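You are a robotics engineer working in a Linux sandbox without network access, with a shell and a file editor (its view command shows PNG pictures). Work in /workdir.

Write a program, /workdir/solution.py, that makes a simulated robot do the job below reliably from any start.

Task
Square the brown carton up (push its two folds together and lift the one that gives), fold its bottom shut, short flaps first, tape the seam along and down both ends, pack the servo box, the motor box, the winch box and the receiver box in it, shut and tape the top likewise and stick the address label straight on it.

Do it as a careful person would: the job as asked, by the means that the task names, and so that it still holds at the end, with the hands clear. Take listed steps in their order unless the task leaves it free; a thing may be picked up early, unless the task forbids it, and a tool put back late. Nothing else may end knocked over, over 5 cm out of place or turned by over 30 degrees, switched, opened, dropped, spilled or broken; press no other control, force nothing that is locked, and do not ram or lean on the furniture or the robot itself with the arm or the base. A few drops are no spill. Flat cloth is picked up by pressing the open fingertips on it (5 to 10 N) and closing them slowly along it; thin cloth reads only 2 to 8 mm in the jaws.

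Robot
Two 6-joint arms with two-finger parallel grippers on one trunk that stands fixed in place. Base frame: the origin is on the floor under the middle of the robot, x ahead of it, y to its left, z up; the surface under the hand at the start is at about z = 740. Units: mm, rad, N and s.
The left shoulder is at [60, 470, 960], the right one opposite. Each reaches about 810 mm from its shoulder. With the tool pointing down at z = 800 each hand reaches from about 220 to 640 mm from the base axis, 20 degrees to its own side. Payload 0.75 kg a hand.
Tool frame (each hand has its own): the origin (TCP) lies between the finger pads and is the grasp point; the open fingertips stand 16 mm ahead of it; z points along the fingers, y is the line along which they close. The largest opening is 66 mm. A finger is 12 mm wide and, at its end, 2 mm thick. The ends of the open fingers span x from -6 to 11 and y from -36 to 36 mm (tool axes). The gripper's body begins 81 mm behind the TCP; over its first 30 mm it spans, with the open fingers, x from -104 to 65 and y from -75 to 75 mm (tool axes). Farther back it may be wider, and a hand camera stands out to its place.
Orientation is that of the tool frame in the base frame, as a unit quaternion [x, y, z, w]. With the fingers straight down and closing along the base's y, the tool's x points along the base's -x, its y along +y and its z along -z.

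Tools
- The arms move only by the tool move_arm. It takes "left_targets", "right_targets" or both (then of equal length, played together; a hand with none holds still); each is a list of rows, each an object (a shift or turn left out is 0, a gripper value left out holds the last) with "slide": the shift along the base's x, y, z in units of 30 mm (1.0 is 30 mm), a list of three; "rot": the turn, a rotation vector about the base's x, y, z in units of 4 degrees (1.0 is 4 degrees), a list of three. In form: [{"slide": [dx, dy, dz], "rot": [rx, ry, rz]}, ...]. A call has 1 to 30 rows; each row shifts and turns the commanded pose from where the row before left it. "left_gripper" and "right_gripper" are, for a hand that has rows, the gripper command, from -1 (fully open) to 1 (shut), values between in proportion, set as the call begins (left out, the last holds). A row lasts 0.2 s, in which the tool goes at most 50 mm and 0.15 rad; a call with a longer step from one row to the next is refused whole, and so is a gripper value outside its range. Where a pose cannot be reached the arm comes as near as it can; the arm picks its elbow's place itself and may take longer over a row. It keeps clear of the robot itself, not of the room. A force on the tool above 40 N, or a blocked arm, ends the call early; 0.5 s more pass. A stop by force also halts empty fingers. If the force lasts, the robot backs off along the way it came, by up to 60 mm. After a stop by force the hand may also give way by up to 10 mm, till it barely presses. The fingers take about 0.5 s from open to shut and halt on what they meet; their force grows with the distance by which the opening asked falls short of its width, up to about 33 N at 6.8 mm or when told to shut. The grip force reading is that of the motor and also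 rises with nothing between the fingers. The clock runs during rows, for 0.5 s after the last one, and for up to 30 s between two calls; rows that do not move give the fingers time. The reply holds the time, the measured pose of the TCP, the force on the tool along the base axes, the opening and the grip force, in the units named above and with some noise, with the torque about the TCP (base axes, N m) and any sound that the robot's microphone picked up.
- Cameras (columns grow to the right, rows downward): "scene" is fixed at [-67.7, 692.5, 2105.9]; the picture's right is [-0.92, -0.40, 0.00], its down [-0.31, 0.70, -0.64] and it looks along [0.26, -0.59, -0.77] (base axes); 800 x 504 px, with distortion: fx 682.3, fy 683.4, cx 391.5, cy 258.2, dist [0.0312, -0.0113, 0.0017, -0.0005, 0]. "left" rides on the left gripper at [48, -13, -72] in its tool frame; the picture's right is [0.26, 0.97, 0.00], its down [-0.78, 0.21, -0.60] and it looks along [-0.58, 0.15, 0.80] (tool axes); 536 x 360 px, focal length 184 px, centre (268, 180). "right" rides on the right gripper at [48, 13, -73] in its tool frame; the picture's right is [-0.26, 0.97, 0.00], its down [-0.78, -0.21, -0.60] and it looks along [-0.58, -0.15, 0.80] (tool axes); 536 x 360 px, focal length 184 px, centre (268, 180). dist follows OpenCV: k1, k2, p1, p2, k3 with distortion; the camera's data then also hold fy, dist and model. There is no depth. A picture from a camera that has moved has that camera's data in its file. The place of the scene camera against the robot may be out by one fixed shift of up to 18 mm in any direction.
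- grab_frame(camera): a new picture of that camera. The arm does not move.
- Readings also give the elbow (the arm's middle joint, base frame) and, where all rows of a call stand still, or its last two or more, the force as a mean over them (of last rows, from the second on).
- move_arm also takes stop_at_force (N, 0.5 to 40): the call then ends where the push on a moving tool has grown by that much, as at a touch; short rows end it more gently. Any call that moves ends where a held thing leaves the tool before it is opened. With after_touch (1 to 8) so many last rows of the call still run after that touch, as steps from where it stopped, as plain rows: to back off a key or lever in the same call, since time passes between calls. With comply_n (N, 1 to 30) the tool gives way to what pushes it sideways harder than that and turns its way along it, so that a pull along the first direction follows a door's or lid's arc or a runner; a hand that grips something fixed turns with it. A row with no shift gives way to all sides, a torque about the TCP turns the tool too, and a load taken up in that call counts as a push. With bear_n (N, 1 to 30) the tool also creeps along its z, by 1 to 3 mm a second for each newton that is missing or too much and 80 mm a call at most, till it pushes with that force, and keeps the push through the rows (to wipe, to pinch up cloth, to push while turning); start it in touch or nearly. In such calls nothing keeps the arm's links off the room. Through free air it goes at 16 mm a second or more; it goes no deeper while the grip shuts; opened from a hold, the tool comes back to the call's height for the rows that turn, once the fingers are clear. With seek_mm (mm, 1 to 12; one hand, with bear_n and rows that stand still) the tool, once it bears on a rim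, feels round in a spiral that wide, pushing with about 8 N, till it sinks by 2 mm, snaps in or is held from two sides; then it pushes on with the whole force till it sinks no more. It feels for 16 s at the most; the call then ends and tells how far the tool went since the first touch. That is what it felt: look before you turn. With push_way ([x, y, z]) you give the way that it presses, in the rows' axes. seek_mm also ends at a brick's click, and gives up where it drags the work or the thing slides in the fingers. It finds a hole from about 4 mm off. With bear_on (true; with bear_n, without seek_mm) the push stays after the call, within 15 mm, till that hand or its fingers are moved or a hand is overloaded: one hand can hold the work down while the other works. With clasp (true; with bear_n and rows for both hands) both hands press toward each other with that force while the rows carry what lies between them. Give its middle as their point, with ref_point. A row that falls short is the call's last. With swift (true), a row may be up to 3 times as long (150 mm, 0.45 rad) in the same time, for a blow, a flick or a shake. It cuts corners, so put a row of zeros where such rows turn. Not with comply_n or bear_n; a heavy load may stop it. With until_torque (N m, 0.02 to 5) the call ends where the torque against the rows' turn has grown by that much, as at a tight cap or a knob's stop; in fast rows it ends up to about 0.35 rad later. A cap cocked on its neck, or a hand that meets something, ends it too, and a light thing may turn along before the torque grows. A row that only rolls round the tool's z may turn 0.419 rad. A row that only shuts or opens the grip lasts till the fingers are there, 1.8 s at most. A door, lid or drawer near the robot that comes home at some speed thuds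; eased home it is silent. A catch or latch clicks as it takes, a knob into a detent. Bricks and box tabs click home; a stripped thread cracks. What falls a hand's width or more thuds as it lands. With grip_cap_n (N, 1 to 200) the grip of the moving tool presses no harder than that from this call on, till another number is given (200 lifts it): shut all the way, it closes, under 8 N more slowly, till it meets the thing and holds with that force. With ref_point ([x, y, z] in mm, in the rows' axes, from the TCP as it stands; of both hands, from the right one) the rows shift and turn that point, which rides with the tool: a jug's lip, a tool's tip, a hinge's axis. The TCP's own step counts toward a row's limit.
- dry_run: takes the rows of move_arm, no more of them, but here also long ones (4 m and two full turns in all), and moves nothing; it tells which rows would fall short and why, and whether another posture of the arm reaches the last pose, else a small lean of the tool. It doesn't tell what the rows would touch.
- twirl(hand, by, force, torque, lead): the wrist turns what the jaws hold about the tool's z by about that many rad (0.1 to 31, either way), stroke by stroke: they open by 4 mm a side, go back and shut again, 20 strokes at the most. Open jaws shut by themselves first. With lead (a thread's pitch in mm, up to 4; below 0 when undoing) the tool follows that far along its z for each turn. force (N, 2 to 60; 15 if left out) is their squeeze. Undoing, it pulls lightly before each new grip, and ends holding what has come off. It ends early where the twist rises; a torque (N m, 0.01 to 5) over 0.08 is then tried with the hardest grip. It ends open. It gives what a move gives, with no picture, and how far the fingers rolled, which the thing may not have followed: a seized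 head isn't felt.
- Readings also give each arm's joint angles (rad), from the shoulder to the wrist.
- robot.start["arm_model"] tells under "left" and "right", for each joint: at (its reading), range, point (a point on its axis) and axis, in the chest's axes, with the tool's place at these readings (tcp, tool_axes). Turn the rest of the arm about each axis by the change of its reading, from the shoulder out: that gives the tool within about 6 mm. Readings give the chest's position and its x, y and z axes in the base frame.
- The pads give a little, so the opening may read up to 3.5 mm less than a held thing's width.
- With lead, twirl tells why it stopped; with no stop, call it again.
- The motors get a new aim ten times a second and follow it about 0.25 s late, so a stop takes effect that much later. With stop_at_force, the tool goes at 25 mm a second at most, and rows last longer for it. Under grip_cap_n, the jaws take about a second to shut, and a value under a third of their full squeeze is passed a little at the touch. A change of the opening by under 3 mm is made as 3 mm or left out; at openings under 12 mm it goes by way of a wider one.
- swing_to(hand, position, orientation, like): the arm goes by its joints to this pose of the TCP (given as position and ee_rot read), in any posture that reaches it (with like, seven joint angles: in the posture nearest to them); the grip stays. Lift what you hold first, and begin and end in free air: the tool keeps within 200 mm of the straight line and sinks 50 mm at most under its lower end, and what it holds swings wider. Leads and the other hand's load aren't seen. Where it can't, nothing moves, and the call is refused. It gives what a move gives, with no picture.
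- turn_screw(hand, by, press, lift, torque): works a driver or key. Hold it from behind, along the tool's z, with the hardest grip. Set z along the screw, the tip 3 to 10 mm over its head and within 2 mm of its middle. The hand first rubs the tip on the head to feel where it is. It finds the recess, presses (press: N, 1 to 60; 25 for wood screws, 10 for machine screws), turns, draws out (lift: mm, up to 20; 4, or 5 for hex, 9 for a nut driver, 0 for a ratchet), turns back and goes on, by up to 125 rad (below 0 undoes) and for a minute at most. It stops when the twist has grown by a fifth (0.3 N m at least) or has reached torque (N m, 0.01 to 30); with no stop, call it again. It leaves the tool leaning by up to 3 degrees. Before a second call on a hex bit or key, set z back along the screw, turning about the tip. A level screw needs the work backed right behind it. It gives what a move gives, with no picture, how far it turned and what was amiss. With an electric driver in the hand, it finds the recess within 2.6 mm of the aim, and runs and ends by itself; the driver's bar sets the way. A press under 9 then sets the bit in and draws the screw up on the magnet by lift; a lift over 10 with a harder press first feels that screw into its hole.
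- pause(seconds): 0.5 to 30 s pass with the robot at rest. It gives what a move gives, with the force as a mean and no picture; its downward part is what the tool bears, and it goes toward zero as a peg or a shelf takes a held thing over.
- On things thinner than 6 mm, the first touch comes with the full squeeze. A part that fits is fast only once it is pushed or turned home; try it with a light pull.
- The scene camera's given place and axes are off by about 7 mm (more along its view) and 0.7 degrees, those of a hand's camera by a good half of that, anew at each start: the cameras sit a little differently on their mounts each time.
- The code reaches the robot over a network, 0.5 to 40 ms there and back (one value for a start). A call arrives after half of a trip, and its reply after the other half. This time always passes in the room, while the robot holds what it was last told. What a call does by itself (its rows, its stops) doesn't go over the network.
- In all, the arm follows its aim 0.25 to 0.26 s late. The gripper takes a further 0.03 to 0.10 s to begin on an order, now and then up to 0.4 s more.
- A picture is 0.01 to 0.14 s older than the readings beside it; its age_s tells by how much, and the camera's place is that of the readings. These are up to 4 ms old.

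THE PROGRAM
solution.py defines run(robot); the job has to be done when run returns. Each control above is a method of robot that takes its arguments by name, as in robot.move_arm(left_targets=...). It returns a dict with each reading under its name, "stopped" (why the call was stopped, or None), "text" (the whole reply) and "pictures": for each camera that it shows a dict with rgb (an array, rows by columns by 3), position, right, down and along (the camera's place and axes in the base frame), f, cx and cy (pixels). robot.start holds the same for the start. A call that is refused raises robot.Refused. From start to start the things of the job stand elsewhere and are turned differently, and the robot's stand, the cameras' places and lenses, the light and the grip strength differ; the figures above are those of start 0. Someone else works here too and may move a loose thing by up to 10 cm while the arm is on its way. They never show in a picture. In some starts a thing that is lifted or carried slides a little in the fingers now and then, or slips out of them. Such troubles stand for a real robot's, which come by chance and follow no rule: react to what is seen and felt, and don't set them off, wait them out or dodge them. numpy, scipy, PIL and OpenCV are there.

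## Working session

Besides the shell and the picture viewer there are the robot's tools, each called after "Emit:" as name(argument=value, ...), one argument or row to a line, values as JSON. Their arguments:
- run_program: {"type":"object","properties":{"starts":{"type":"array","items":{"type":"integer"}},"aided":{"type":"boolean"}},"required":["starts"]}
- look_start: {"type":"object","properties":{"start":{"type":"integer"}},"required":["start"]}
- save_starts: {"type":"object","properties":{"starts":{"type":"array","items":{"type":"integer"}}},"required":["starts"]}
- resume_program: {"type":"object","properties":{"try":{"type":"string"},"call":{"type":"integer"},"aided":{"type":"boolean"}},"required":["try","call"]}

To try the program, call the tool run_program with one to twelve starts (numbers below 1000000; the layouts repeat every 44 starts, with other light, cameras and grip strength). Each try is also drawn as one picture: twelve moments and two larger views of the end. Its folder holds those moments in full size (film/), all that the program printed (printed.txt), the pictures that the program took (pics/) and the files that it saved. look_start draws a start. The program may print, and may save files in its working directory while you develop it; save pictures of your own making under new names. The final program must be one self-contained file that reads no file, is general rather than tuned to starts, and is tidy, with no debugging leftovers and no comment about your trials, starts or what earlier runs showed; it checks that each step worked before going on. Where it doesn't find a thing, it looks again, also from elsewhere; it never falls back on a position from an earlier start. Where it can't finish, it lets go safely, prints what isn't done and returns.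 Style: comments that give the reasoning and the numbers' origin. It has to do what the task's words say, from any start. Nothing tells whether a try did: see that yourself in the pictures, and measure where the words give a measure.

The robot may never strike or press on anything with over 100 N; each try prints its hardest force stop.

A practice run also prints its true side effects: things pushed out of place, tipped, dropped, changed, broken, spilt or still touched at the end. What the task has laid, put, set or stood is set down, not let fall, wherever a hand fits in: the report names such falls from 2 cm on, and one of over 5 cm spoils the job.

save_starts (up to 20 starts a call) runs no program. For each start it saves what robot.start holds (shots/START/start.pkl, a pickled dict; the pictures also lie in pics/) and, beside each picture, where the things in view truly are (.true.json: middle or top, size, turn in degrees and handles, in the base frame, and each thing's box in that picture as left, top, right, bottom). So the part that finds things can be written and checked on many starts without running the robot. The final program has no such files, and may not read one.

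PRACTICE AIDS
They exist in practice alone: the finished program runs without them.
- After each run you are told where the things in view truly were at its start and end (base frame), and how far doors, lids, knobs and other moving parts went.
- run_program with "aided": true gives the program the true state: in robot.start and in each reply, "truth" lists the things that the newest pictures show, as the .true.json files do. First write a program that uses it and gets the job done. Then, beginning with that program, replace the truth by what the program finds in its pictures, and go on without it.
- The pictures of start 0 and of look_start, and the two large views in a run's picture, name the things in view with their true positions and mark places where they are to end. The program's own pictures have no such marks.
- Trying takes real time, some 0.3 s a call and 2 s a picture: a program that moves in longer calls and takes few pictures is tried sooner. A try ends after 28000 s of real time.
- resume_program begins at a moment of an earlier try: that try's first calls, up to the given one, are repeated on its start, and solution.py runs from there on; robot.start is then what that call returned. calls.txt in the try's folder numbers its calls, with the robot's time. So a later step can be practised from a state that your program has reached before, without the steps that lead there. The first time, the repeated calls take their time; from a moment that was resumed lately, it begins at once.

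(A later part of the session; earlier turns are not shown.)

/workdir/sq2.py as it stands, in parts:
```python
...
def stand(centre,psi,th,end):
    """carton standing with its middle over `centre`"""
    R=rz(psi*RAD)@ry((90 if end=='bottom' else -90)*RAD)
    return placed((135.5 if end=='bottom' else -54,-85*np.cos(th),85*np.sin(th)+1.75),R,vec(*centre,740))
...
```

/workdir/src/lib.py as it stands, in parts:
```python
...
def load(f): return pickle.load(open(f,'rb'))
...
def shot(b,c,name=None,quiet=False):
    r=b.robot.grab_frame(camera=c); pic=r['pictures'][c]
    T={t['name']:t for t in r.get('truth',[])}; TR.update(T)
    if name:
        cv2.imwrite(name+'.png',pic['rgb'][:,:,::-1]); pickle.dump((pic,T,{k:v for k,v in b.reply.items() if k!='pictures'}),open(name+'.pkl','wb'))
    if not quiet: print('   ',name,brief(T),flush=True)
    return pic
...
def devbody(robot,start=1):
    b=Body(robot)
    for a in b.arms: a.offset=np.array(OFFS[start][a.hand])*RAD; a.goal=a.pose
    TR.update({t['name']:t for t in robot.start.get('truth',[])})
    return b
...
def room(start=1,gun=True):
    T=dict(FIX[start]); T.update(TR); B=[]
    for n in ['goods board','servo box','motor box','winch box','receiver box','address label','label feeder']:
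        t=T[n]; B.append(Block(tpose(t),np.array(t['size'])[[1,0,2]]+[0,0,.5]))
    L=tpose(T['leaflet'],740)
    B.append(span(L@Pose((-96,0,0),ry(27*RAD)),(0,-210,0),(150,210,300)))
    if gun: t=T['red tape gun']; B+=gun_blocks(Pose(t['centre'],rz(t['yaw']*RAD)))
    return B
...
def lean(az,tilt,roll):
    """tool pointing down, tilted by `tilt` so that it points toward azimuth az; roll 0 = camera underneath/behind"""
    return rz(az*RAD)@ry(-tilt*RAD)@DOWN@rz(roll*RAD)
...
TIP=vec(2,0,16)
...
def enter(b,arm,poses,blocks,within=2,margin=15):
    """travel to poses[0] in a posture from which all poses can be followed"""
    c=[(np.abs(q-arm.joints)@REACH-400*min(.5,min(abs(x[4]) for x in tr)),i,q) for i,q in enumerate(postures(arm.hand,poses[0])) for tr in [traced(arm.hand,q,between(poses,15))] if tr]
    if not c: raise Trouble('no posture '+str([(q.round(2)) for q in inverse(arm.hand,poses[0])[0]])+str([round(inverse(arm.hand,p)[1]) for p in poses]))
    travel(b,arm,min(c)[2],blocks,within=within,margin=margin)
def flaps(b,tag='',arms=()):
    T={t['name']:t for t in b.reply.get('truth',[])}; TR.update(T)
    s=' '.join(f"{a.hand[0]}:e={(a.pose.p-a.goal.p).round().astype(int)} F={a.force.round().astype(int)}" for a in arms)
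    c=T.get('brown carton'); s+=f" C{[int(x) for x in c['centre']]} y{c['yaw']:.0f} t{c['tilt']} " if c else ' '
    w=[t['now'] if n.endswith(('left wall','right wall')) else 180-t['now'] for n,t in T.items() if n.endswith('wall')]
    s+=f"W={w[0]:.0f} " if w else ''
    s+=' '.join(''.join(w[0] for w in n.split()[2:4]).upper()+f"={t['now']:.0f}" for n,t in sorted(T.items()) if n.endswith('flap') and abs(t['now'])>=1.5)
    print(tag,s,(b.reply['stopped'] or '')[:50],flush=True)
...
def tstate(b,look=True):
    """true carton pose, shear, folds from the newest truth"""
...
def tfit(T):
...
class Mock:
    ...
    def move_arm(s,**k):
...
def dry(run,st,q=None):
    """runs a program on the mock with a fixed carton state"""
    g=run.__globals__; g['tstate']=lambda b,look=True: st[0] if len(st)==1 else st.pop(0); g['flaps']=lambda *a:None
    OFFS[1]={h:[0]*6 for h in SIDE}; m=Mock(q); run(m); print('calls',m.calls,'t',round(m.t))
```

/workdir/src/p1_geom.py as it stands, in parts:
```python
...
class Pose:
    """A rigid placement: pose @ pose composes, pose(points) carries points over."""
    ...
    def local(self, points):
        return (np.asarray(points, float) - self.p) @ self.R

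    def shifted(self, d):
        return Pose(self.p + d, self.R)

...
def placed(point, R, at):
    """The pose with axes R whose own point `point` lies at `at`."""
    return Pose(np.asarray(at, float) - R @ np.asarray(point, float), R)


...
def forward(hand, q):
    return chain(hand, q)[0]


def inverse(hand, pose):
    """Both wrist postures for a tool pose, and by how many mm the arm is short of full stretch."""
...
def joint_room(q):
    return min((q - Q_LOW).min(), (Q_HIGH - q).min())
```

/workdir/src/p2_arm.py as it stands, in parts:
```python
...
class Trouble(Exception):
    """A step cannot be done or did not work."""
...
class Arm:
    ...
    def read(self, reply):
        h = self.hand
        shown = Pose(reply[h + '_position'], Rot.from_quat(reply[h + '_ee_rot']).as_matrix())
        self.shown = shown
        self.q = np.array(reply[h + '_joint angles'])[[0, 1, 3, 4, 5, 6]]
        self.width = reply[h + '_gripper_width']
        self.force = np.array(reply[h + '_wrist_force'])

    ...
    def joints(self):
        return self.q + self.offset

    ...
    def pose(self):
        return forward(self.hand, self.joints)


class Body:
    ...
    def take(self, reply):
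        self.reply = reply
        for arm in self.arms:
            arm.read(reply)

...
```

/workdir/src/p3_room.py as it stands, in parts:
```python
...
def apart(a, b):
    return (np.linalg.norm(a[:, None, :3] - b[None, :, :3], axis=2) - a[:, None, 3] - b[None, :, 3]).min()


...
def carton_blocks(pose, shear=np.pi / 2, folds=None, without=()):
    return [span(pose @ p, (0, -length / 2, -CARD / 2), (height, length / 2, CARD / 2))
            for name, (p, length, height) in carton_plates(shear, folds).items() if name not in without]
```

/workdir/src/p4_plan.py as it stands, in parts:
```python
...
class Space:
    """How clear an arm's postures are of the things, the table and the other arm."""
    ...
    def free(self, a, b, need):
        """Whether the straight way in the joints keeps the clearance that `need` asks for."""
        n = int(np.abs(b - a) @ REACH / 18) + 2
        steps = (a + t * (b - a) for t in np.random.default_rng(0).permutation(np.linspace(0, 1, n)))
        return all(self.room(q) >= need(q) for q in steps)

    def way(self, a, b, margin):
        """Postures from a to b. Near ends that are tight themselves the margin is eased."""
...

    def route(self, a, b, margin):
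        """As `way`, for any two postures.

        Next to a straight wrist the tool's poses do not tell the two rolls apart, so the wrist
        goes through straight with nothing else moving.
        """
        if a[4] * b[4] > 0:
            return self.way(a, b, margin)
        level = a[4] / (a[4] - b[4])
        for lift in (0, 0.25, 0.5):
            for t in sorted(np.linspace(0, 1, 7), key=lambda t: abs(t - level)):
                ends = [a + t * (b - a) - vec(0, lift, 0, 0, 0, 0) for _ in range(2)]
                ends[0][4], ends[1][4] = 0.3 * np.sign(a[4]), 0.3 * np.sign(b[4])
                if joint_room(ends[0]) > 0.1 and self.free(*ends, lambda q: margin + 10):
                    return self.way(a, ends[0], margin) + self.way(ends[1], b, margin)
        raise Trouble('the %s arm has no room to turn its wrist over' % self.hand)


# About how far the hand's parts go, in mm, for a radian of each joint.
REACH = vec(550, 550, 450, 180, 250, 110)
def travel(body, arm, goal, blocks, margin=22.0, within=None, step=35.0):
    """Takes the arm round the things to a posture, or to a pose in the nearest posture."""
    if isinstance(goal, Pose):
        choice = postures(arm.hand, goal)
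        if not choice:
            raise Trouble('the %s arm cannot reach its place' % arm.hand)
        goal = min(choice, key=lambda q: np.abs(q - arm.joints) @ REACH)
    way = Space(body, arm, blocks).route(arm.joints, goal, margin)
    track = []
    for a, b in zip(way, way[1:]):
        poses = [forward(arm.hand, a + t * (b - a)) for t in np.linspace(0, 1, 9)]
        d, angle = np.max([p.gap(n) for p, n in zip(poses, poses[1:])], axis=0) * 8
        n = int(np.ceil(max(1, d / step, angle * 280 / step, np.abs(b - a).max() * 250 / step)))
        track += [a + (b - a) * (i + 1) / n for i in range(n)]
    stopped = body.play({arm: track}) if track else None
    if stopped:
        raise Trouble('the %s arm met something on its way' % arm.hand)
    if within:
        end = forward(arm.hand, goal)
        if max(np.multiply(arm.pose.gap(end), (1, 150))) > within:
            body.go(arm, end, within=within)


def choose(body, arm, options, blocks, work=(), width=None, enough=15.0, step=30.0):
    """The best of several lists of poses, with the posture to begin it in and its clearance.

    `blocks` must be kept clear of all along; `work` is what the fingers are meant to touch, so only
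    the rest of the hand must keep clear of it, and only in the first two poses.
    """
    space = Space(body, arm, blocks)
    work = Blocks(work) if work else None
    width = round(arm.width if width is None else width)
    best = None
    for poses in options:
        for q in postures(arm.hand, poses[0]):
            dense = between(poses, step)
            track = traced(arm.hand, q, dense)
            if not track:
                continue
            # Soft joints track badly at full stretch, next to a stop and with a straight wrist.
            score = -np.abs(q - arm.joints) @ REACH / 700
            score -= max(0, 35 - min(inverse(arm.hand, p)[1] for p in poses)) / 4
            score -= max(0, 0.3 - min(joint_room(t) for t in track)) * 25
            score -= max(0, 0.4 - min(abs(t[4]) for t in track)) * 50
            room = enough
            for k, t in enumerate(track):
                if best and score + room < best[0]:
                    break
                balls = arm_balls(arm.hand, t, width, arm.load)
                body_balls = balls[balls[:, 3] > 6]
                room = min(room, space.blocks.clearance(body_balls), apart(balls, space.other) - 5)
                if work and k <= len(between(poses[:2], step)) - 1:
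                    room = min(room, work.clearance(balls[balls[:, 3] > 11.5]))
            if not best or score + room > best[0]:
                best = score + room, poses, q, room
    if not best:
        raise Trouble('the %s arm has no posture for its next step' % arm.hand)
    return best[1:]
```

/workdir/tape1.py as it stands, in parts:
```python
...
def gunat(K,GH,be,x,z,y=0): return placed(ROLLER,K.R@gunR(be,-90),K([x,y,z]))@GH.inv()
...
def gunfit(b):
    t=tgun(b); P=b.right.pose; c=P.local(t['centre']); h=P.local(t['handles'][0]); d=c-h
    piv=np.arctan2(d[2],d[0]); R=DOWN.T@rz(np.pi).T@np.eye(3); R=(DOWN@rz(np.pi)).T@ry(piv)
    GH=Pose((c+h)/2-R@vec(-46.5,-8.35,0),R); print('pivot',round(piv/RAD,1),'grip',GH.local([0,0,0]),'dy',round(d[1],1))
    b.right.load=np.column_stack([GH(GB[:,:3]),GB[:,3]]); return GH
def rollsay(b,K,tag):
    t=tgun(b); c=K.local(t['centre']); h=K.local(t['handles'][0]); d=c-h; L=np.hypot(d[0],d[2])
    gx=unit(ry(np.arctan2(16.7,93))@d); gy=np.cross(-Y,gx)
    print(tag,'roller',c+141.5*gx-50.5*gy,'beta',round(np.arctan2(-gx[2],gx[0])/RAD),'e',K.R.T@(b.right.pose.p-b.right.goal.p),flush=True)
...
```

View /workdir/start0/pics/000_scene.png

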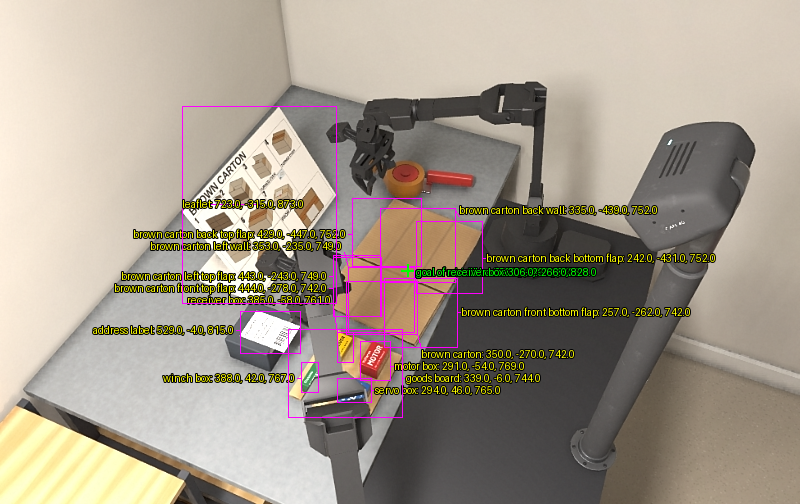

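```bash
cd /workdir; cat tab.py | head -20; python3 - <<'E'
import json,glob
for s in range(20):
    T={}
    for f in glob.glob(f'shots/{s}/pics/*.true.json'):
        d=json.load(open(f)); d=d if isinstance(d,list) else d.get('things',d)
        T.update({t['name']:t for t in d})
    g=lambda n:([int(x) for x in T[n]['centre'][:2]],int(T[n]['yaw'])) if n in T else None
    print(s,g('address label'),g('goods board'),g('brown carton'),g('red tape gun'))
E
ls runs/043_start1; tail -5 runs/043_start1/printed.txt
```

```text
import json,pickle,glob,sys
names=set()
for i in range(20):
    T={}
    for c in ['scene','left','right']:
        for t in json.load(open(f'shots/{i}/pics/000_{c}.true.json'))['things']:
            T[t['name']]=t
    names|=set(T)
    d=pickle.load(open(f'shots/{i}/start.pkl','rb'))
    s=f'{i} '
    for n in ['brown carton','goods board','address label','leaflet']+[k for k in T if 'tape' in k]:
        if n in T: s+=f"| {n[:6]} {T[n].get('centre')} {T[n].get('yaw')} "
    print(s, T['brown carton']['size'] if 'brown carton' in T else '')
    print('    ',d['left_position'],d['right_position'],d['chest position'],d['arm_model']['left']['point'][1],d['arm_model']['right']['point'][1],d['pictures']['scene']['position'],d['pictures']['scene']['f'],d['pictures']['scene']['rgb'].shape,d['pictures']['left']['f'],d['pictures']['left']['rgb'].shape)
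print(names)
0 ([529, -4], -90) ([339, -6], -92) ([350, -270], -95) None
1 ([519, 82], -90) ([331, 104], -96) ([395, -148], -90) None
2 ([576, 95], -86) ([390, 113], -85) ([435, -172], -88) None
3 ([520, 198], -91) ([335, 198], -85) ([362, -75], -97) None
4 ([523, 144], -87) ([334, 156], -95) ([363, -127], -89) None
5 ([519, 32], -90) ([340, 57], -90) ([395, -198], -90) None
6 ([619, 182], -90) ([427, 214], -94) ([437, -89], -86) None
7 ([630, 86], -91) ([431, 106], -91) ([442, -161], -93) None
8 ([619, 82], -90) ([426, 116], -87) ([459, -171], -95) None
9 ([569, 82], -90) ([390, 107], -90) None None
10 ([528, 45], -97) ([339, 61], -93) ([374, -205], -96) None
11 ([630, 165], -97) ([433, 166], -87) ([462, -116], -85) None
12 ([569, 82], -90) ([383, 110], -87) ([417, -164], -89) None
13 ([619, 132], -90) ([437, 153], -81) ([481, -128], -86) None
14 ([572, 185], -91) ([373, 211], -90) ([419, -85], -81) None
15 ([574, 102], -85) ([374, 108], -88) ([408, -183], -98) None
16 ([519, 182], -90) ([329, 197], -94) ([395, -48], -90) None
17 ([619, 32], -90) ([434, 59], -93) ([465, -215], -79) None
18 ([619, 82], -90) None ([495, -148], -90) ([515, -553], 10)
19 ([619, 32], -90) None ([448, -236], -89) ([529, -590], 10)
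a0.pkl
a0.png
a1.pkl
a1.png
a2.pkl
a2.png
a3.pkl
a3.png
a4.pkl
a4.png
calls.txt
film
film.png
pics
printed.txt
solution.py
down  C[304, -197, 876] y-66 t90 W=91 BB=90 FB=90 LB=90 LT=6 
down roller [-50.6   2.3  15. ] beta 26 e [ 0.7 -3.6  8. ]
   >> heard: rip
cut  C[304, -197, 876] y-66 t90 W=91 BB=90 FB=90 LB=90 LT=6 
   >> heard: rip, rip
```

```bash
cd /workdir; cat > solution.py <<'E'
import sys; sys.path.insert(0,'/workdir/src')
from lib import *
for f in ('close1','sq2','tape1'): exec(open(f'/workdir/{f}.py').read())
def run(robot):
    b=devbody(robot); L,Rt=b.left,b.right
    st=tstate(b); K=rim(st,'bottom'); RM=room(gun=False)+carton_blocks(*st)
    GH=gunfit(b)
    g=lambda *a: gunat(K,GH,*a)
    enter(b,Rt,[g(130,165,-75),g(130,135,-75),g(130,130,14),g(95,60,14),g(95,-150,14),g(50,-150,0),g(50,-136,-70)],RM); print(Rt.joints); GH=gunfit(b)
    b.go(Rt,g(130,150,-75),step=15,within=2); rollsay(b,K,'free')
    b.go(Rt,g(130,118,-75),step=5,press=[Rt]); rollsay(b,K,'in')
    b.go(Rt,g(130,118,-45),step=4,press=[Rt]); rollsay(b,K,'up')
    b.go(Rt,g(130,118,-15),step=4,press=[Rt]); rollsay(b,K,'up')
    b.go(Rt,g(130,124,8),g(110,118,12),g(97,100,7),step=4,press=[Rt]); rollsay(b,K,'over')
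    b.go(Rt,g(95,0,7),step=8,press=[Rt]); flaps(b,'top',[Rt]); rollsay(b,K,'top')
    b.go(L,L.pose.shifted(Z*30),L.pose.shifted(Z*80+Y*200+X*60),step=25)
    b.go(Rt,g(95,-110,7),step=8,press=[Rt]); flaps(b,'top',[Rt]); rollsay(b,K,'top')
    b.go(Rt,g(90,-135,7),g(80,-150,4),step=5,press=[Rt]); flaps(b,'edge',[Rt]); rollsay(b,K,'edge')
    b.go(Rt,g(50,-150,-5),step=10,press=[Rt]); flaps(b,'turn',[Rt]); rollsay(b,K,'turn'); shot(b,'scene','t1',True)
E
cat > k3.py <<'E'
import sys; sys.path.insert(0,'/workdir'); 
import solution as S; from solution import *
C=stand((387,-163),24,90*RAD,'bottom'); st=(C,1.57,{(w,'bottom'):1.57 for w in WALLS}); K=rim(st,'bottom')
q=lambda h,P:min(inverse(h,P)[0],key=lambda q:abs(q[3]))
R=(DOWN@rz(np.pi)).T@ry(0*RAD); G=placed((-45,-18.5,0),R,(0,0,0))
def tg(b): P=b.right.pose@G; return dict(centre=P.p,handles=[P([-93,-16.7,0])])
S.tgun=tg; S.shot=lambda b,*a:0; S.rollsay=lambda b,*a:print(b.right.joints.round(2),round(inverse('right',b.right.pose)[1]))
dry(run,[st],{'right':q('right',Pose([423,-538,887],rz(4*RAD)@DOWN@rz(np.pi))),'left':q('left',placed(TIP,lean(-65,35,0),K([-97,0,8])))})
E
python3 k3.py
```

```text
pivot 0.0 grip [-45.  -18.5  -0. ] dy -16.7
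[-0.2  0.2  2.4 -0.7 -1.2  1. ]
pivot 0.0 grip [-45.  -18.5   0. ] dy -16.7
[-0.2  0.2  2.4 -0.6 -1.2  1. ] 339
[-0.1  0.2  2.5 -0.5 -1.2  0.9] 356
[-0.1  0.1  2.5 -0.6 -1.1  1. ] 352
[-0.1 -0.   2.5 -0.6 -0.9  1.1] 346
[ 0.4 -0.3  2.4 -0.1 -0.5  0.2] 336
[ 0.8 -0.2  2.4  0.7 -0.7 -0.5] 317
[ 1.2 -0.1  2.1  1.1 -0.9 -0.8] 263
[ 1.4  0.1  1.9  1.3 -1.  -1.2] 202
[ 1.5  0.4  1.6  1.3 -1.1 -1.8] 138
calls 12 t 38
```

Emit:
resume_program(
  try="044_start1",
  call=163,
  aided=true,
)

```text
start 1: the program ran to its end; ended at 244 s after 35 calls; force stops 0; side effects: post gun is still touched; picture: runs/046_start1/film.png
truly, at the start (base frame, mm): brown carton middle [395.0, -148.0, 742.0], turned -90.0 degrees; servo box middle [289.0, 159.0, 765.0], turned -96.0 degrees; brown carton inside top [350.0, -148.0, 828.0], turned -90.0 degrees; motor box middle [279.0, 59.0, 769.0], turned -96.0 degrees; winch box middle [382.0, 149.0, 767.0], turned -96.0 degrees; receiver box middle [372.0, 50.0, 761.0], turned -96.0 degrees; address label middle [519.0, 82.0, 815.0], turned -90.0 degrees; goods board middle [331.0, 104.0, 744.0], turned -96.0 degrees; brown carton back wall middle [395.0, -318.0, 752.0], turned to 178.0 degrees (shut 90.0, open 0.0); brown carton back bottom flap middle [301.0, -318.0, 752.0], turned to 0.0 degrees (shut 90.0, open 0.0); brown carton left wall middle [395.0, -113.0, 749.0], turned to 2.0 degrees (shut 90.0, open 0.0); brown carton front bottom flap middle [301.0, -148.0, 742.0], turned to 0.0 degrees (shut 90.0, open 0.0); brown carton left bottom flap middle [305.0, -113.0, 749.0], turned to 0.0 degrees (shut 90.0, open 0.0); brown carton right wall middle [395.0, -353.0, 745.0], turned to 2.0 degrees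 (shut 90.0, open 0.0); brown carton right bottom flap middle [305.0, -353.0, 745.0], turned to -0.0 degrees (shut 90.0, open 0.0); brown carton back top flap middle [489.0, -318.0, 752.0], turned to 0.0 degrees (shut 90.0, open 0.0)
truly, at the end (base frame, mm): brown carton middle [279.0, -92.0, 876.0], turned -92.0 degrees; servo box middle [272.0, 186.0, 765.0], turned -93.0 degrees; brown carton inside top [366.0, -95.0, 921.0], turned -92.0 degrees; motor box middle [267.0, 86.0, 769.0], turned -93.0 degrees; address label middle [519.0, 82.0, 815.0], turned -90.0 degrees; red tape gun middle [453.0, -300.0, 1063.0], turned 40.0 degrees; brown carton left wall middle [370.0, 26.0, 876.0], turned to 89.9 degrees (shut 90.0, open 0.0); brown carton left bottom flap middle [368.0, -17.0, 925.0], turned to 87.4 degrees (shut 90.0, open 0.0); brown carton right bottom flap middle [363.0, -174.0, 925.0], turned to 87.4 degrees (shut 90.0, open 0.0); brown carton left top flap middle [370.0, 22.0, 787.0], turned to 6.4 degrees (shut 90.0, open 0.0); brown carton back bottom flap middle [419.0, -97.0, 954.0], turned to 51.6 degrees (shut 90.0, open 0.0); brown carton right wall middle [362.0, -217.0, 876.0], turned to 89.9 degrees (shut 90.0, open 0.0); brown carton front bottom flap middle [313.0, -93.0, 954.0], turned to 51.6 degrees (shut 90.0, open 0.0); goods board middle [316.0, 134.0, 744.0], turned -93.0 degrees; label feeder middle [545.0, 82.0, 777.0], turned -90.0 degrees; brown carton back wall middle [452.0, -98.0, 876.0], turned to 90.1 degrees (shut 90.0, open 0.0)
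truly, parts that move: brown carton back wall turns from 90 (shut) to 0 (open) degrees: 178 at the start, 88.8 to 178 on the way, 90.1 at the end; brown carton back bottom flap turns from 90 (shut) to 0 (open) degrees: 0 at the start, 0 to 90.3 on the way, 51.6 at the end; brown carton left wall turns from 90 (shut) to 0 (open) degrees: 2 at the start, 2 to 91.2 on the way, 89.9 at the end; brown carton front bottom flap turns from 90 (shut) to 0 (open) degrees: 0 at the start, 0 to 90.3 on the way, 51.6 at the end; brown carton left bottom flap turns from 90 (shut) to 0 (open) degrees: 0 at the start, 0 to 90 on the way, 87.4 at the end; brown carton right wall turns from 90 (shut) to 0 (open) degrees: 2 at the start, 2 to 91.1 on the way, 89.9 at the end; brown carton right bottom flap turns from 90 (shut) to 0 (open) degrees: -0 at the start, -0 to 90 on the way, 87.4 at the end; brown carton back top flap turns from 90 (shut) to 0 (open) degrees: 0 at the start, 0 to 0 on the way, 0 at the end
   >> taken
pivot 0.2 grip [-43.8 -20.1   0.1] dy -17.4
[-0.2  0.2  2.4  2.4  1.2 -2.1]
pivot 1.2 grip [-41.8 -14.    4.5] dy -17.7
free roller [150.5  -1.9 -75.8] beta 129 e [0.2 0.6 1.6]
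in roller [137.2  -4.1 -88.4] beta 126 e [10.8 -3.  -1.7]
up roller [136.5   1.7 -60.5] beta 125 e [6.6 2.7 0.2]
up roller [136.7   2.9 -34. ] beta 124 e [ 5.   3.2 -1.9]
   >> heard: rip, rip
over roller [135.6   1.8  -5.6] beta 88 e [ 4.8  4.4 -1.8]
top r:e=[ 42 -85  -6] F=[ 9 -2 -9] C[310, -199, 876] y-66 t90 W=91 BB=90 FB=90 FT=-2 LB=90 LT=6 RB=90 
top roller [137.1   2.5 -10. ] beta 83 e [95.1  3.9 -5.6]
   >> heard: snap
top r:e=[  84 -179   -3] F=[-1  0 -9] C[279, -92, 876] y-92 t90 W=90 BB=52 FB=52 LB=87 LT=6 RB=87 
top roller [101.4  13.2  -5. ] beta 92 e [197.7   3.9  -3.3]
edge r:e=[ 119 -257   -7] F=[  1  -1 -10] C[279, -92, 876] y-92 t90 W=90 BB=52 FB=52 LB=87 LT=6 RB=87 
edge roller [100.5  12.5  -5.6] beta 91 e [283.3   3.9  -6.7]
turn r:e=[ 157 -341   26] F=[ 3  2 -6] C[279, -92, 876] y-92 t90 W=90 BB=52 FB=52 LB=87 LT=6 RB=87 
turn roller [102.4  15.1  -4.5] beta 90 e [375.9   3.8  26.2]
```

```bash
cd /workdir; sed -n 160,175p runs/046_start1/calls.txt | cut -c1-260; ls runs/046_start1 runs/044_start1
```

```text
160 205.5 s move_arm
161 207.1 s move_arm
162 209.0 s move_arm
163 209.0 s grab_frame
164 209.0 s grab_frame
165 209.1 s grab_frame
166 209.1 s grab_frame
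167 209.2 s grab_frame
168 215.8 s move_arm
169 216.5 s move_arm
170 217.2 s move_arm
171 217.9 s move_arm
172 218.6 s move_arm
173 219.4 s move_arm
174 219.4 s grab_frame
175 220.3 s move_arm
runs/044_start1:
calls.txt
film
film.png
pics
printed.txt
solution.py

runs/046_start1:
calls.txt
film
film.png
pics
printed.txt
solution.py
t1.pkl
t1.png
```

```bash
cd /workdir; cp solution.py sol_b.py; cat > solution.py <<'E'
import sys; sys.path.insert(0,'/workdir/src')
from lib import *
for f in ('close1','sq2','tape1'): exec(open(f'/workdir/{f}.py').read())
def run(robot):
    b=devbody(robot); L,Rt=b.left,b.right
    st=tstate(b); K=rim(st,'bottom'); RM=room(gun=False)+carton_blocks(*st)
    GH=gunfit(b); print(Rt.joints)
    g=lambda *a: gunat(K,GH,*a)
    P=b.play
    def play(tracks,**k):
        t=tracks[Rt]
        if isinstance(t[0],Pose): return P(tracks,**k)
        for i in range(0,len(t),3):
            P({Rt:t[i:i+3]}); print(t[min(i+2,len(t)-1)].round(2).tolist(),Rt.joints.round(2).tolist())
    b.play=play
    enter(b,Rt,[g(130,165,-75),g(130,135,-75),g(130,130,14),g(95,60,14),g(95,-150,14),g(50,-150,0),g(50,-136,-70)],RM); print(Rt.joints)
E
```

```text
(no output)
```

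Emit:
resume_program(
  try="044_start1",
  call=163,
  aided=true,
)

```text
start 1: the program ran to its end; ended at 222 s after 16 calls; force stops 0; side effects: post carton back bottom is still touched; post carton front bottom is still touched; post gun is still touched; picture: runs/047_start1/film.png
truly, at the start (base frame, mm): brown carton middle [395.0, -148.0, 742.0], turned -90.0 degrees; servo box middle [289.0, 159.0, 765.0], turned -96.0 degrees; brown carton inside top [350.0, -148.0, 828.0], turned -90.0 degrees; motor box middle [279.0, 59.0, 769.0], turned -96.0 degrees; winch box middle [382.0, 149.0, 767.0], turned -96.0 degrees; receiver box middle [372.0, 50.0, 761.0], turned -96.0 degrees; address label middle [519.0, 82.0, 815.0], turned -90.0 degrees; goods board middle [331.0, 104.0, 744.0], turned -96.0 degrees; brown carton back wall middle [395.0, -318.0, 752.0], turned to 178.0 degrees (shut 90.0, open 0.0); brown carton back bottom flap middle [301.0, -318.0, 752.0], turned to 0.0 degrees (shut 90.0, open 0.0); brown carton left wall middle [395.0, -113.0, 749.0], turned to 2.0 degrees (shut 90.0, open 0.0); brown carton front bottom flap middle [301.0, -148.0, 742.0], turned to 0.0 degrees (shut 90.0, open 0.0); brown carton left bottom flap middle [305.0, -113.0, 749.0], turned to 0.0 degrees (shut 90.0, open 0.0); brown carton right wall middle [395.0, -353.0, 745.0], turned to 2.0 degrees (shut 90.0, open 0.0); brown carton right bottom flap middle [305.0, -353.0, 745.0], turned to -0.0 degrees (shut 90.0, open 0.0); brown carton back top flap middle [489.0, -318.0, 752.0], turned to 0.0 degrees (shut 90.0, open 0.0)
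truly, at the end (base frame, mm): brown carton middle [310.0, -199.0, 876.0], turned -66.0 degrees; servo box middle [272.0, 185.0, 765.0], turned -93.0 degrees; brown carton inside top [389.0, -163.0, 921.0], turned -66.0 degrees; motor box middle [267.0, 86.0, 769.0], turned -93.0 degrees; winch box middle [366.0, 180.0, 767.0], turned -93.0 degrees; receiver box middle [363.0, 90.0, 761.0], turned -94.0 degrees; address label middle [519.0, 82.0, 815.0], turned -90.0 degrees; brown carton left bottom flap middle [357.0, -89.0, 923.0], turned to 90.0 degrees (shut 90.0, open 0.0); red tape gun middle [509.0, -427.0, 932.0], turned 114.0 degrees; brown carton left wall middle [338.0, -50.0, 876.0], turned to 91.1 degrees (shut 90.0, open 0.0); brown carton front bottom flap middle [349.0, -181.0, 927.0], turned to 90.3 degrees (shut 90.0, open 0.0); brown carton back bottom flap middle [427.0, -142.0, 927.0], turned to 90.3 degrees (shut 90.0, open 0.0); brown carton back wall middle [466.0, -124.0, 876.0], turned to 88.9 degrees (shut 90.0, open 0.0); brown carton left top flap middle [340.0, -54.0, 787.0], turned to 5.9 degrees (shut 90.0, open 0.0); brown carton right bottom flap middle [420.0, -234.0, 923.0], turned to 90.0 degrees (shut 90.0, open 0.0); brown carton right wall middle [438.0, -273.0, 876.0], turned to 91.1 degrees (shut 90.0, open 0.0)
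truly, parts that move: brown carton back wall turns from 90 (shut) to 0 (open) degrees: 178 at the start, 88.9 to 178 on the way, 88.9 at the end; brown carton back bottom flap turns from 90 (shut) to 0 (open) degrees: 0 at the start, 0 to 90.3 on the way, 90.3 at the end; brown carton left wall turns from 90 (shut) to 0 (open) degrees: 2 at the start, 2 to 91.1 on the way, 91.1 at the end; brown carton front bottom flap turns from 90 (shut) to 0 (open) degrees: 0 at the start, 0 to 90.3 on the way, 90.3 at the end; brown carton left bottom flap turns from 90 (shut) to 0 (open) degrees: 0 at the start, 0 to 90 on the way, 90 at the end; brown carton right wall turns from 90 (shut) to 0 (open) degrees: 2 at the start, 2 to 91.1 on the way, 91.1 at the end; brown carton right bottom flap turns from 90 (shut) to 0 (open) degrees: -0 at the start, -0 to 90 on the way, 90 at the end; brown carton back top flap turns from 90 (shut) to 0 (open) degrees: 0 at the start, 0 to 0 on the way, 0 at the end
   >> taken
pivot 0.2 grip [-43.8 -20.1   0.1] dy -17.4
[-0.2  0.2  1.9 -0.   1.   2.9]
[-0.19, 0.2, 1.99, -0.09, 0.83, 2.63] [-0.2, 0.2, 1.99, -0.06, 0.83, 2.59]
[-0.19, 0.21, 2.05, -0.19, 0.63, 2.37] [-0.21, 0.2, 2.06, -0.14, 0.63, 2.31]
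[-0.19, 0.21, 2.12, -0.28, 0.43, 2.12] [-0.21, 0.2, 2.12, -0.23, 0.43, 2.05]
[-0.19, 0.22, 2.16, -0.34, 0.18, 1.95] [-0.21, 0.23, 2.17, -0.23, 0.17, 1.81]
[-0.19, 0.22, 2.16, -0.34, -0.18, 1.95] [-0.2, 0.23, 2.15, -0.35, -0.2, 1.95]
[-0.19, 0.22, 2.2, -0.4, -0.44, 1.79] [-0.2, 0.23, 2.2, -0.43, -0.47, 1.82]
[-0.2, 0.23, 2.26, -0.49, -0.66, 1.56] [-0.2, 0.24, 2.26, -0.52, -0.68, 1.58]
[-0.2, 0.23, 2.32, -0.57, -0.88, 1.32] [-0.21, 0.24, 2.3, -0.61, -0.89, 1.35]
[-0.2, 0.24, 2.38, -0.66, -1.09, 1.09] [-0.21, 0.25, 2.37, -0.68, -1.11, 1.1]
[-0.2, 0.24, 2.4, -0.69, -1.17, 1.01] [-0.2, 0.25, 2.39, -0.69, -1.17, 1.01]
[-0.2  0.2  2.4 -0.7 -1.2  1. ]
```

```bash
cd /workdir; python3 - <<'E'
s=open('src/p4_plan.py').read()
a=s.index('    def route(self'); b=s.index('# About how far the hand')
s=s[:a]+'''    def gate(self, a, b, margin):
        """A posture between a and b with room to swing the wrist through straight."""
        level = a[4] / (a[4] - b[4])
        for lift in (0, 0.25, 0.5):
            for t in sorted(np.linspace(0, 1, 7), key=lambda t: abs(t - level)):
                ends = [a + t * (b - a) - vec(0, lift, 0, 0, 0, 0) for _ in range(2)]
                ends[0][4], ends[1][4] = 0.35 * np.sign(a[4]), 0.35 * np.sign(b[4])
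                if joint_room(ends[0]) > 0.1 and self.free(*ends, lambda q: margin + 10):
                    return ends[0]
        raise Trouble('the %s arm has no room to turn its wrist over' % self.hand)


'''+s[b:]
a=s.index('    way = Space(body, arm, blocks).route'); b=s.index('    if within:\n        end = forward')
s=s[:a]+'''    space = Space(body, arm, blocks)

    def run(way):
        track = []
        for a, b in zip(way, way[1:]):
            poses = [forward(arm.hand, a + t * (b - a)) for t in np.linspace(0, 1, 9)]
            d, angle = np.max([p.gap(n) for p, n in zip(poses, poses[1:])], axis=0) * 8
            n = int(np.ceil(max(1, d / step, angle * 280 / step, np.abs(b - a).max() * 250 / step)))
            track += [a + (b - a) * (i + 1) / n for i in range(n)]
        if body.play({arm: track}):
            raise Trouble('the %s arm met something on its way' % arm.hand)

    # Next to a straight wrist the tool's poses do not tell the two rolls apart. So the wrist goes
    # through straight in a call of its own, with nothing else moving, and the outcome is checked.
    for attempt in range(4):
        if arm.joints[4] * goal[4] > 0:
            break
        if attempt == 3:
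            raise Trouble('the %s wrist does not turn over' % arm.hand)
        run(space.way(arm.joints, space.gate(arm.joints, goal, margin), margin))
        run([arm.joints, arm.joints * vec(1, 1, 1, 1, -1, 1)])
    run(space.way(arm.joints, goal, margin))
'''+s[b:]
open('src/p4_plan.py','w').write(s)
E
cp sol_b.py solution.py; python3 k3.py | tail -2
```

```text
[ 1.5  0.4  1.6  1.3 -1.1 -1.8] 138
calls 14 t 39
```

Emit:
resume_program(
  try="044_start1",
  call=163,
  aided=true,
)

```text
start 1: the program ran to its end; ended at 251 s after 31 calls; force stops 0; side effects: post gun is still touched; picture: runs/048_start1/film.png
truly, at the start (base frame, mm): brown carton middle [395.0, -148.0, 742.0], turned -90.0 degrees; servo box middle [289.0, 159.0, 765.0], turned -96.0 degrees; brown carton inside top [350.0, -148.0, 828.0], turned -90.0 degrees; motor box middle [279.0, 59.0, 769.0], turned -96.0 degrees; winch box middle [382.0, 149.0, 767.0], turned -96.0 degrees; receiver box middle [372.0, 50.0, 761.0], turned -96.0 degrees; address label middle [519.0, 82.0, 815.0], turned -90.0 degrees; goods board middle [331.0, 104.0, 744.0], turned -96.0 degrees; brown carton back wall middle [395.0, -318.0, 752.0], turned to 178.0 degrees (shut 90.0, open 0.0); brown carton back bottom flap middle [301.0, -318.0, 752.0], turned to 0.0 degrees (shut 90.0, open 0.0); brown carton left wall middle [395.0, -113.0, 749.0], turned to 2.0 degrees (shut 90.0, open 0.0); brown carton front bottom flap middle [301.0, -148.0, 742.0], turned to 0.0 degrees (shut 90.0, open 0.0); brown carton left bottom flap middle [305.0, -113.0, 749.0], turned to 0.0 degrees (shut 90.0, open 0.0); brown carton right wall middle [395.0, -353.0, 745.0], turned to 2.0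 degrees (shut 90.0, open 0.0); brown carton right bottom flap middle [305.0, -353.0, 745.0], turned to -0.0 degrees (shut 90.0, open 0.0); brown carton back top flap middle [489.0, -318.0, 752.0], turned to 0.0 degrees (shut 90.0, open 0.0)
truly, at the end (base frame, mm): brown carton middle [311.0, -198.0, 876.0], turned -67.0 degrees; servo box middle [272.0, 185.0, 765.0], turned -93.0 degrees; brown carton inside top [390.0, -164.0, 921.0], turned -67.0 degrees; motor box middle [267.0, 86.0, 769.0], turned -93.0 degrees; winch box middle [366.0, 180.0, 767.0], turned -93.0 degrees; address label middle [519.0, 82.0, 815.0], turned -90.0 degrees; red tape gun middle [308.0, 16.0, 1066.0], turned -66.0 degrees; brown carton left bottom flap middle [360.0, -90.0, 923.0], turned to 89.9 degrees (shut 90.0, open 0.0); brown carton left wall middle [342.0, -51.0, 876.0], turned to 91.1 degrees (shut 90.0, open 0.0); goods board middle [316.0, 133.0, 744.0], turned -93.0 degrees; label feeder middle [545.0, 82.0, 777.0], turned -90.0 degrees; brown carton back bottom flap middle [429.0, -144.0, 927.0], turned to 90.2 degrees (shut 90.0, open 0.0); brown carton front bottom flap middle [350.0, -182.0, 927.0], turned to 90.2 degrees (shut 90.0, open 0.0); brown carton left top flap middle [344.0, -55.0, 787.0], turned to 5.9 degrees (shut 90.0, open 0.0); brown carton back wall middle [469.0, -127.0, 876.0], turned to 88.9 degrees (shut 90.0, open 0.0); brown carton back top flap middle [471.0, -127.0, 783.0], turned to -2.5 degrees (shut 90.0, open 0.0)
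truly, parts that move: brown carton back wall turns from 90 (shut) to 0 (open) degrees: 178 at the start, 88.9 to 178 on the way, 88.9 at the end; brown carton back bottom flap turns from 90 (shut) to 0 (open) degrees: 0 at the start, 0 to 90.3 on the way, 90.2 at the end; brown carton left wall turns from 90 (shut) to 0 (open) degrees: 2 at the start, 2 to 91.1 on the way, 91.1 at the end; brown carton front bottom flap turns from 90 (shut) to 0 (open) degrees: 0 at the start, 0 to 90.3 on the way, 90.2 at the end; brown carton left bottom flap turns from 90 (shut) to 0 (open) degrees: 0 at the start, 0 to 90 on the way, 89.9 at the end; brown carton right wall turns from 90 (shut) to 0 (open) degrees: 2 at the start, 2 to 91.1 on the way, 91.1 at the end; brown carton right bottom flap turns from 90 (shut) to 0 (open) degrees: -0 at the start, -0 to 90 on the way, 90 at the end; brown carton back top flap turns from 90 (shut) to 0 (open) degrees: 0 at the start, -2.5 to 0 on the way, -2.5 at the end
   >> taken
pivot 0.2 grip [-43.8 -20.1   0.1] dy -17.4
[-0.2  0.2  2.4 -0.7 -1.2  1. ]
pivot 0.9 grip [-41.2 -13.6   4. ] dy -16.2
free roller [151.5   0.6 -75.2] beta 130 e [ 1.3 -0.2  0.6]
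in roller [138.    0.6 -84.9] beta 125 e [ 8.6 -1.8  3.8]
up roller [137.2   4.  -55. ] beta 124 e [7.1 2.8 5.7]
   >> heard: rip
up roller [135.8   5.7 -25. ] beta 124 e [5.2 4.3 5.6]
   >> heard: rip
over roller [127.2   5.   11.6] beta 92 e [ 6.6  4.  11.4]
   >> heard: rip, rip
top r:e=[ 5  3 11] F=[-4 -8 -2] C[310, -199, 876] y-66 t90 W=91 BB=90 FB=90 FT=-2 LB=90 LT=6 RB=90 
top roller [10.9  4.6 14.2] beta 93 e [-0.4  5.9 11. ]
   >> heard: rip
   >> heard: snap, rip
top r:e=[ 4  2 10] F=[-2 -9 -1] C[306, -187, 876] y-67 t90 W=91 BB=90 FB=90 LB=90 LT=6 RB=90 
top roller [-96.9   3.6  14.2] beta 93 e [-0.3  4.1 10. ]
   >> heard: rip
edge r:e=[3 2 1] F=[ -2 -11  -5] C[307, -192, 876] y-67 t90 W=91 BB=90 BT=-2 FB=90 LB=90 LT=6 RB=90 
edge roller [-135.1    1.2    5.5] beta 78 e [-0.6  3.7  1.4]
turn r:e=[ 0  3 -1] F=[  0 -12  -4] C[311, -198, 876] y-67 t90 W=91 BB=90 BT=-2 FB=90 LB=90 LT=6 
turn roller [-135.9    3.1    1. ] beta 48 e [-2.3  1.4 -1.3]
```

```bash
cd /workdir; cat zoom.py; python3 zoom.py 230,110,480,330,3 runs/048_start1/t1.png
```

```text
import sys,cv2,numpy as np
x0,y0,x1,y1,s=map(float,sys.argv[1].split(',')); o=[]
for f in sys.argv[2:]:
    m=cv2.imread(f)[int(y0):int(y1),int(x0):int(x1)].astype(float)
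    m=np.clip((m/255)**.6*290,0,255).astype('u1'); o.append(cv2.resize(m,None,fx=s,fy=s,interpolation=cv2.INTER_CUBIC))
cv2.imwrite('/workdir/v/a.png',np.hstack(o))
```

View /workdir/v/a.png

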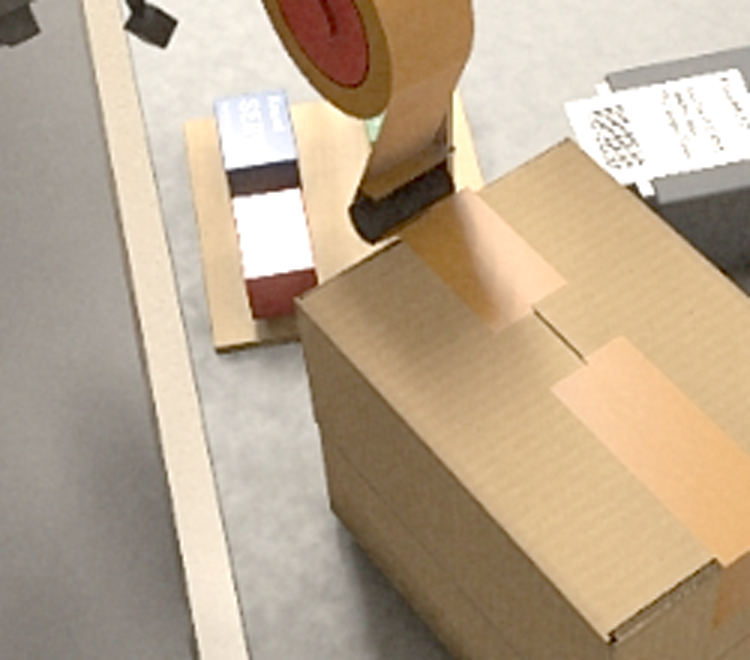

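```bash
cd /workdir; tail -22 runs/048_start1/calls.txt | tr '\n' ';'
```

```text
173 218.3 s grab_frame;174 219.1 s move_arm;175 219.1 s grab_frame;176 221.0 s move_arm;177 221.0 s grab_frame;178 223.2 s move_arm;179 223.2 s grab_frame;180 225.3 s move_arm;181 225.3 s grab_frame;182 231.9 s move_arm;183 234.2 s move_arm;184 234.2 s grab_frame;185 237.6 s move_arm;186 237.6 s grab_frame;187 240.3 s move_arm;188 243.6 s move_arm;189 243.6 s grab_frame;190 248.0 s move_arm;191 248.0 s grab_frame;192 250.5 s move_arm;193 250.6 s grab_frame;194 250.6 s grab_frame;
```

```bash
cd /workdir; cat > solution.py <<'E'
import sys; sys.path.insert(0,'/workdir/src')
from lib import *
for f in ('close1','sq2','tape1'): exec(open(f'/workdir/{f}.py').read())
def run(robot):
    b=devbody(robot); L,Rt=b.left,b.right
    st=tstate(b); K=rim(st,'bottom')
    def tell(t):
        T={t['name']:t for t in robot.grab_frame(camera='scene').get('truth',[])}
        s=tfit(T); print(t,'K',K.local(rim(s,'bottom').p),'up',K.R.T@s[0].R[:,0],[round(v/RAD) for v in s[2].values()],end=' '); rollsay(b,K,'')
    def sl(arm,d,n): b.take(robot.move_arm(**{arm.hand+'_targets':[{'slide':list(K.R@vec(*d)/n/30)}]*n}))
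    tell('0'); sl(Rt,(-10,0,0),2); tell('r10')
    sl(L,(0,0,10),2); tell('L10'); sl(L,(0,0,20),2); tell('L30'); sl(L,(-150,100,80),6); tell('Laway')
    for i in range(7): sl(Rt,(-12,0,0),2); tell('r')
    shot(b,'scene','t1',True)
E
```

```text
(no output)
```

Emit:
resume_program(
  try="048_start1",
  call=185,
  aided=true,
)

```text
start 1: the program ran to its end; ended at 249 s after 37 calls; force stops 0; side effects: post gun is still touched; picture: runs/049_start1/film.png
truly, at the start (base frame, mm): brown carton middle [395.0, -148.0, 742.0], turned -90.0 degrees; servo box middle [289.0, 159.0, 765.0], turned -96.0 degrees; brown carton inside top [350.0, -148.0, 828.0], turned -90.0 degrees; motor box middle [279.0, 59.0, 769.0], turned -96.0 degrees; winch box middle [382.0, 149.0, 767.0], turned -96.0 degrees; receiver box middle [372.0, 50.0, 761.0], turned -96.0 degrees; address label middle [519.0, 82.0, 815.0], turned -90.0 degrees; goods board middle [331.0, 104.0, 744.0], turned -96.0 degrees; brown carton back wall middle [395.0, -318.0, 752.0], turned to 178.0 degrees (shut 90.0, open 0.0); brown carton back bottom flap middle [301.0, -318.0, 752.0], turned to 0.0 degrees (shut 90.0, open 0.0); brown carton left wall middle [395.0, -113.0, 749.0], turned to 2.0 degrees (shut 90.0, open 0.0); brown carton front bottom flap middle [301.0, -148.0, 742.0], turned to 0.0 degrees (shut 90.0, open 0.0); brown carton left bottom flap middle [305.0, -113.0, 749.0], turned to 0.0 degrees (shut 90.0, open 0.0); brown carton right wall middle [395.0, -353.0, 745.0], turned to 2.0 degrees (shut 90.0, open 0.0); brown carton right bottom flap middle [305.0, -353.0, 745.0], turned to -0.0 degrees (shut 90.0, open 0.0); brown carton back top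 flap middle [489.0, -318.0, 752.0], turned to 0.0 degrees (shut 90.0, open 0.0)
truly, at the end (base frame, mm): brown carton middle [305.0, -180.0, 876.0], turned -68.0 degrees; brown carton inside top [385.0, -147.0, 921.0], turned -68.0 degrees; motor box middle [267.0, 86.0, 769.0], turned -93.0 degrees; winch box middle [366.0, 180.0, 767.0], turned -93.0 degrees; address label middle [519.0, 82.0, 815.0], turned -90.0 degrees; red tape gun middle [380.0, -137.0, 1078.0], turned 110.0 degrees; brown carton front bottom flap middle [345.0, -163.0, 927.0], turned to 90.2 degrees (shut 90.0, open 0.0); brown carton back bottom flap middle [424.0, -127.0, 927.0], turned to 90.2 degrees (shut 90.0, open 0.0); brown carton left bottom flap middle [355.0, -72.0, 923.0], turned to 89.9 degrees (shut 90.0, open 0.0); brown carton left wall middle [338.0, -32.0, 876.0], turned to 91.1 degrees (shut 90.0, open 0.0); brown carton right bottom flap middle [414.0, -218.0, 923.0], turned to 89.9 degrees (shut 90.0, open 0.0); brown carton back wall middle [464.0, -110.0, 876.0], turned to 88.9 degrees (shut 90.0, open 0.0); brown carton left top flap middle [340.0, -36.0, 787.0], turned to 5.9 degrees (shut 90.0, open 0.0); goods board middle [316.0, 133.0, 744.0], turned -93.0 degrees; brown carton right wall middle [431.0, -257.0, 876.0], turned to 91.1 degrees (shut 90.0, open 0.0); label feeder middle [545.0, 82.0, 777.0], turned -90.0 degrees
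truly, parts that move: brown carton back wall turns from 90 (shut) to 0 (open) degrees: 178 at the start, 88.9 to 178 on the way, 88.9 at the end; brown carton back bottom flap turns from 90 (shut) to 0 (open) degrees: 0 at the start, 0 to 90.3 on the way, 90.2 at the end; brown carton left wall turns from 90 (shut) to 0 (open) degrees: 2 at the start, 2 to 91.1 on the way, 91.1 at the end; brown carton front bottom flap turns from 90 (shut) to 0 (open) degrees: 0 at the start, 0 to 90.3 on the way, 90.2 at the end; brown carton left bottom flap turns from 90 (shut) to 0 (open) degrees: 0 at the start, 0 to 90 on the way, 89.9 at the end; brown carton right wall turns from 90 (shut) to 0 (open) degrees: 2 at the start, 2 to 91.1 on the way, 91.1 at the end; brown carton right bottom flap turns from 90 (shut) to 0 (open) degrees: -0 at the start, -0 to 90 on the way, 89.9 at the end; brown carton back top flap turns from 90 (shut) to 0 (open) degrees: 0 at the start, -1.3 to 0 on the way, -1.3 at the end
   >> heard: rip, rip
0 K [0. 0. 0.] up [-0.  0. -1.] [-2, 90, 6, 90, 0, 90, 0, 90]  roller [10.3  3.9 13.2] beta 93 e [0. 0. 0.]
r10 K [0. 0. 0.] up [-0.  0. -1.] [-2, 90, 6, 90, 0, 90, 0, 90]  roller [ 1.1  5.3 13. ] beta 93 e [-10.4  -1.   -0.5]
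   >> heard: snap, rip
L10 K [-0.8 -0.1  0.4] up [ 0.  0. -1.] [-2, 90, 6, 90, 0, 90, 0, 90]  roller [ 1.2  5.3 13.9] beta 93 e [-11.2  -0.9   0.2]
L30 K [-3.  -0.3  0. ] up [-0.  0. -1.] [-2, 90, 6, 90, 0, 90, 0, 90]  roller [-1.8  4.9 13.8] beta 94 e [-11.3  -0.3  -1.4]
Laway K [-16.7   4.5   0. ] up [-0.  0. -1.] [-2, 90, 6, 90, 0, 90, 0, 90]  roller [-1.8  4.9 13.8] beta 94 e [-11.4  -0.   -0.5]
r K [-16.8   3.6   0. ] up [-0.  0. -1.] [-2, 90, 6, 90, 0, 90, 0, 90]  roller [-12.5   5.4  13.8] beta 94 e [-21.9  -0.1  -1.1]
r K [-16.9   3.5   0. ] up [-0.  0. -1.] [-2, 90, 6, 90, 0, 90, 0, 90]  roller [-24.2   5.2  13.2] beta 93 e [-35.6   0.6  -0.4]
r K [-16.9   3.5   0. ] up [-0.  0. -1.] [-2, 90, 6, 90, 0, 90, 0, 90]  roller [-34.9   3.4  13.2] beta 93 e [-47.1  -1.3  -1.3]
r K [-16.9   3.5   0. ] up [-0.  0. -1.] [-2, 90, 6, 90, 0, 90, 0, 90]  roller [-48.8   5.3  13.8] beta 94 e [-59.3   0.1  -1.7]
r K [-16.8   3.4   0. ] up [-0.  0. -1.] [-2, 90, 6, 90, 0, 90, 0, 90]  roller [-62.2   4.7  13.8] beta 94 e [-72.   -0.5  -0.4]
r K [-16.8   3.4   0. ] up [-0.  0. -1.] [-2, 90, 6, 90, 0, 90, 0, 90]  roller [-73.    4.1  13.2] beta 93 e [-84.6  -0.7  -1.4]
r K [-16.8   3.4   0. ] up [-0.  0. -1.] [-2, 90, 6, 90, 0, 90, 0, 90]  roller [-84.    6.3  13. ] beta 93 e [-97.   -0.3  -0.4]
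```

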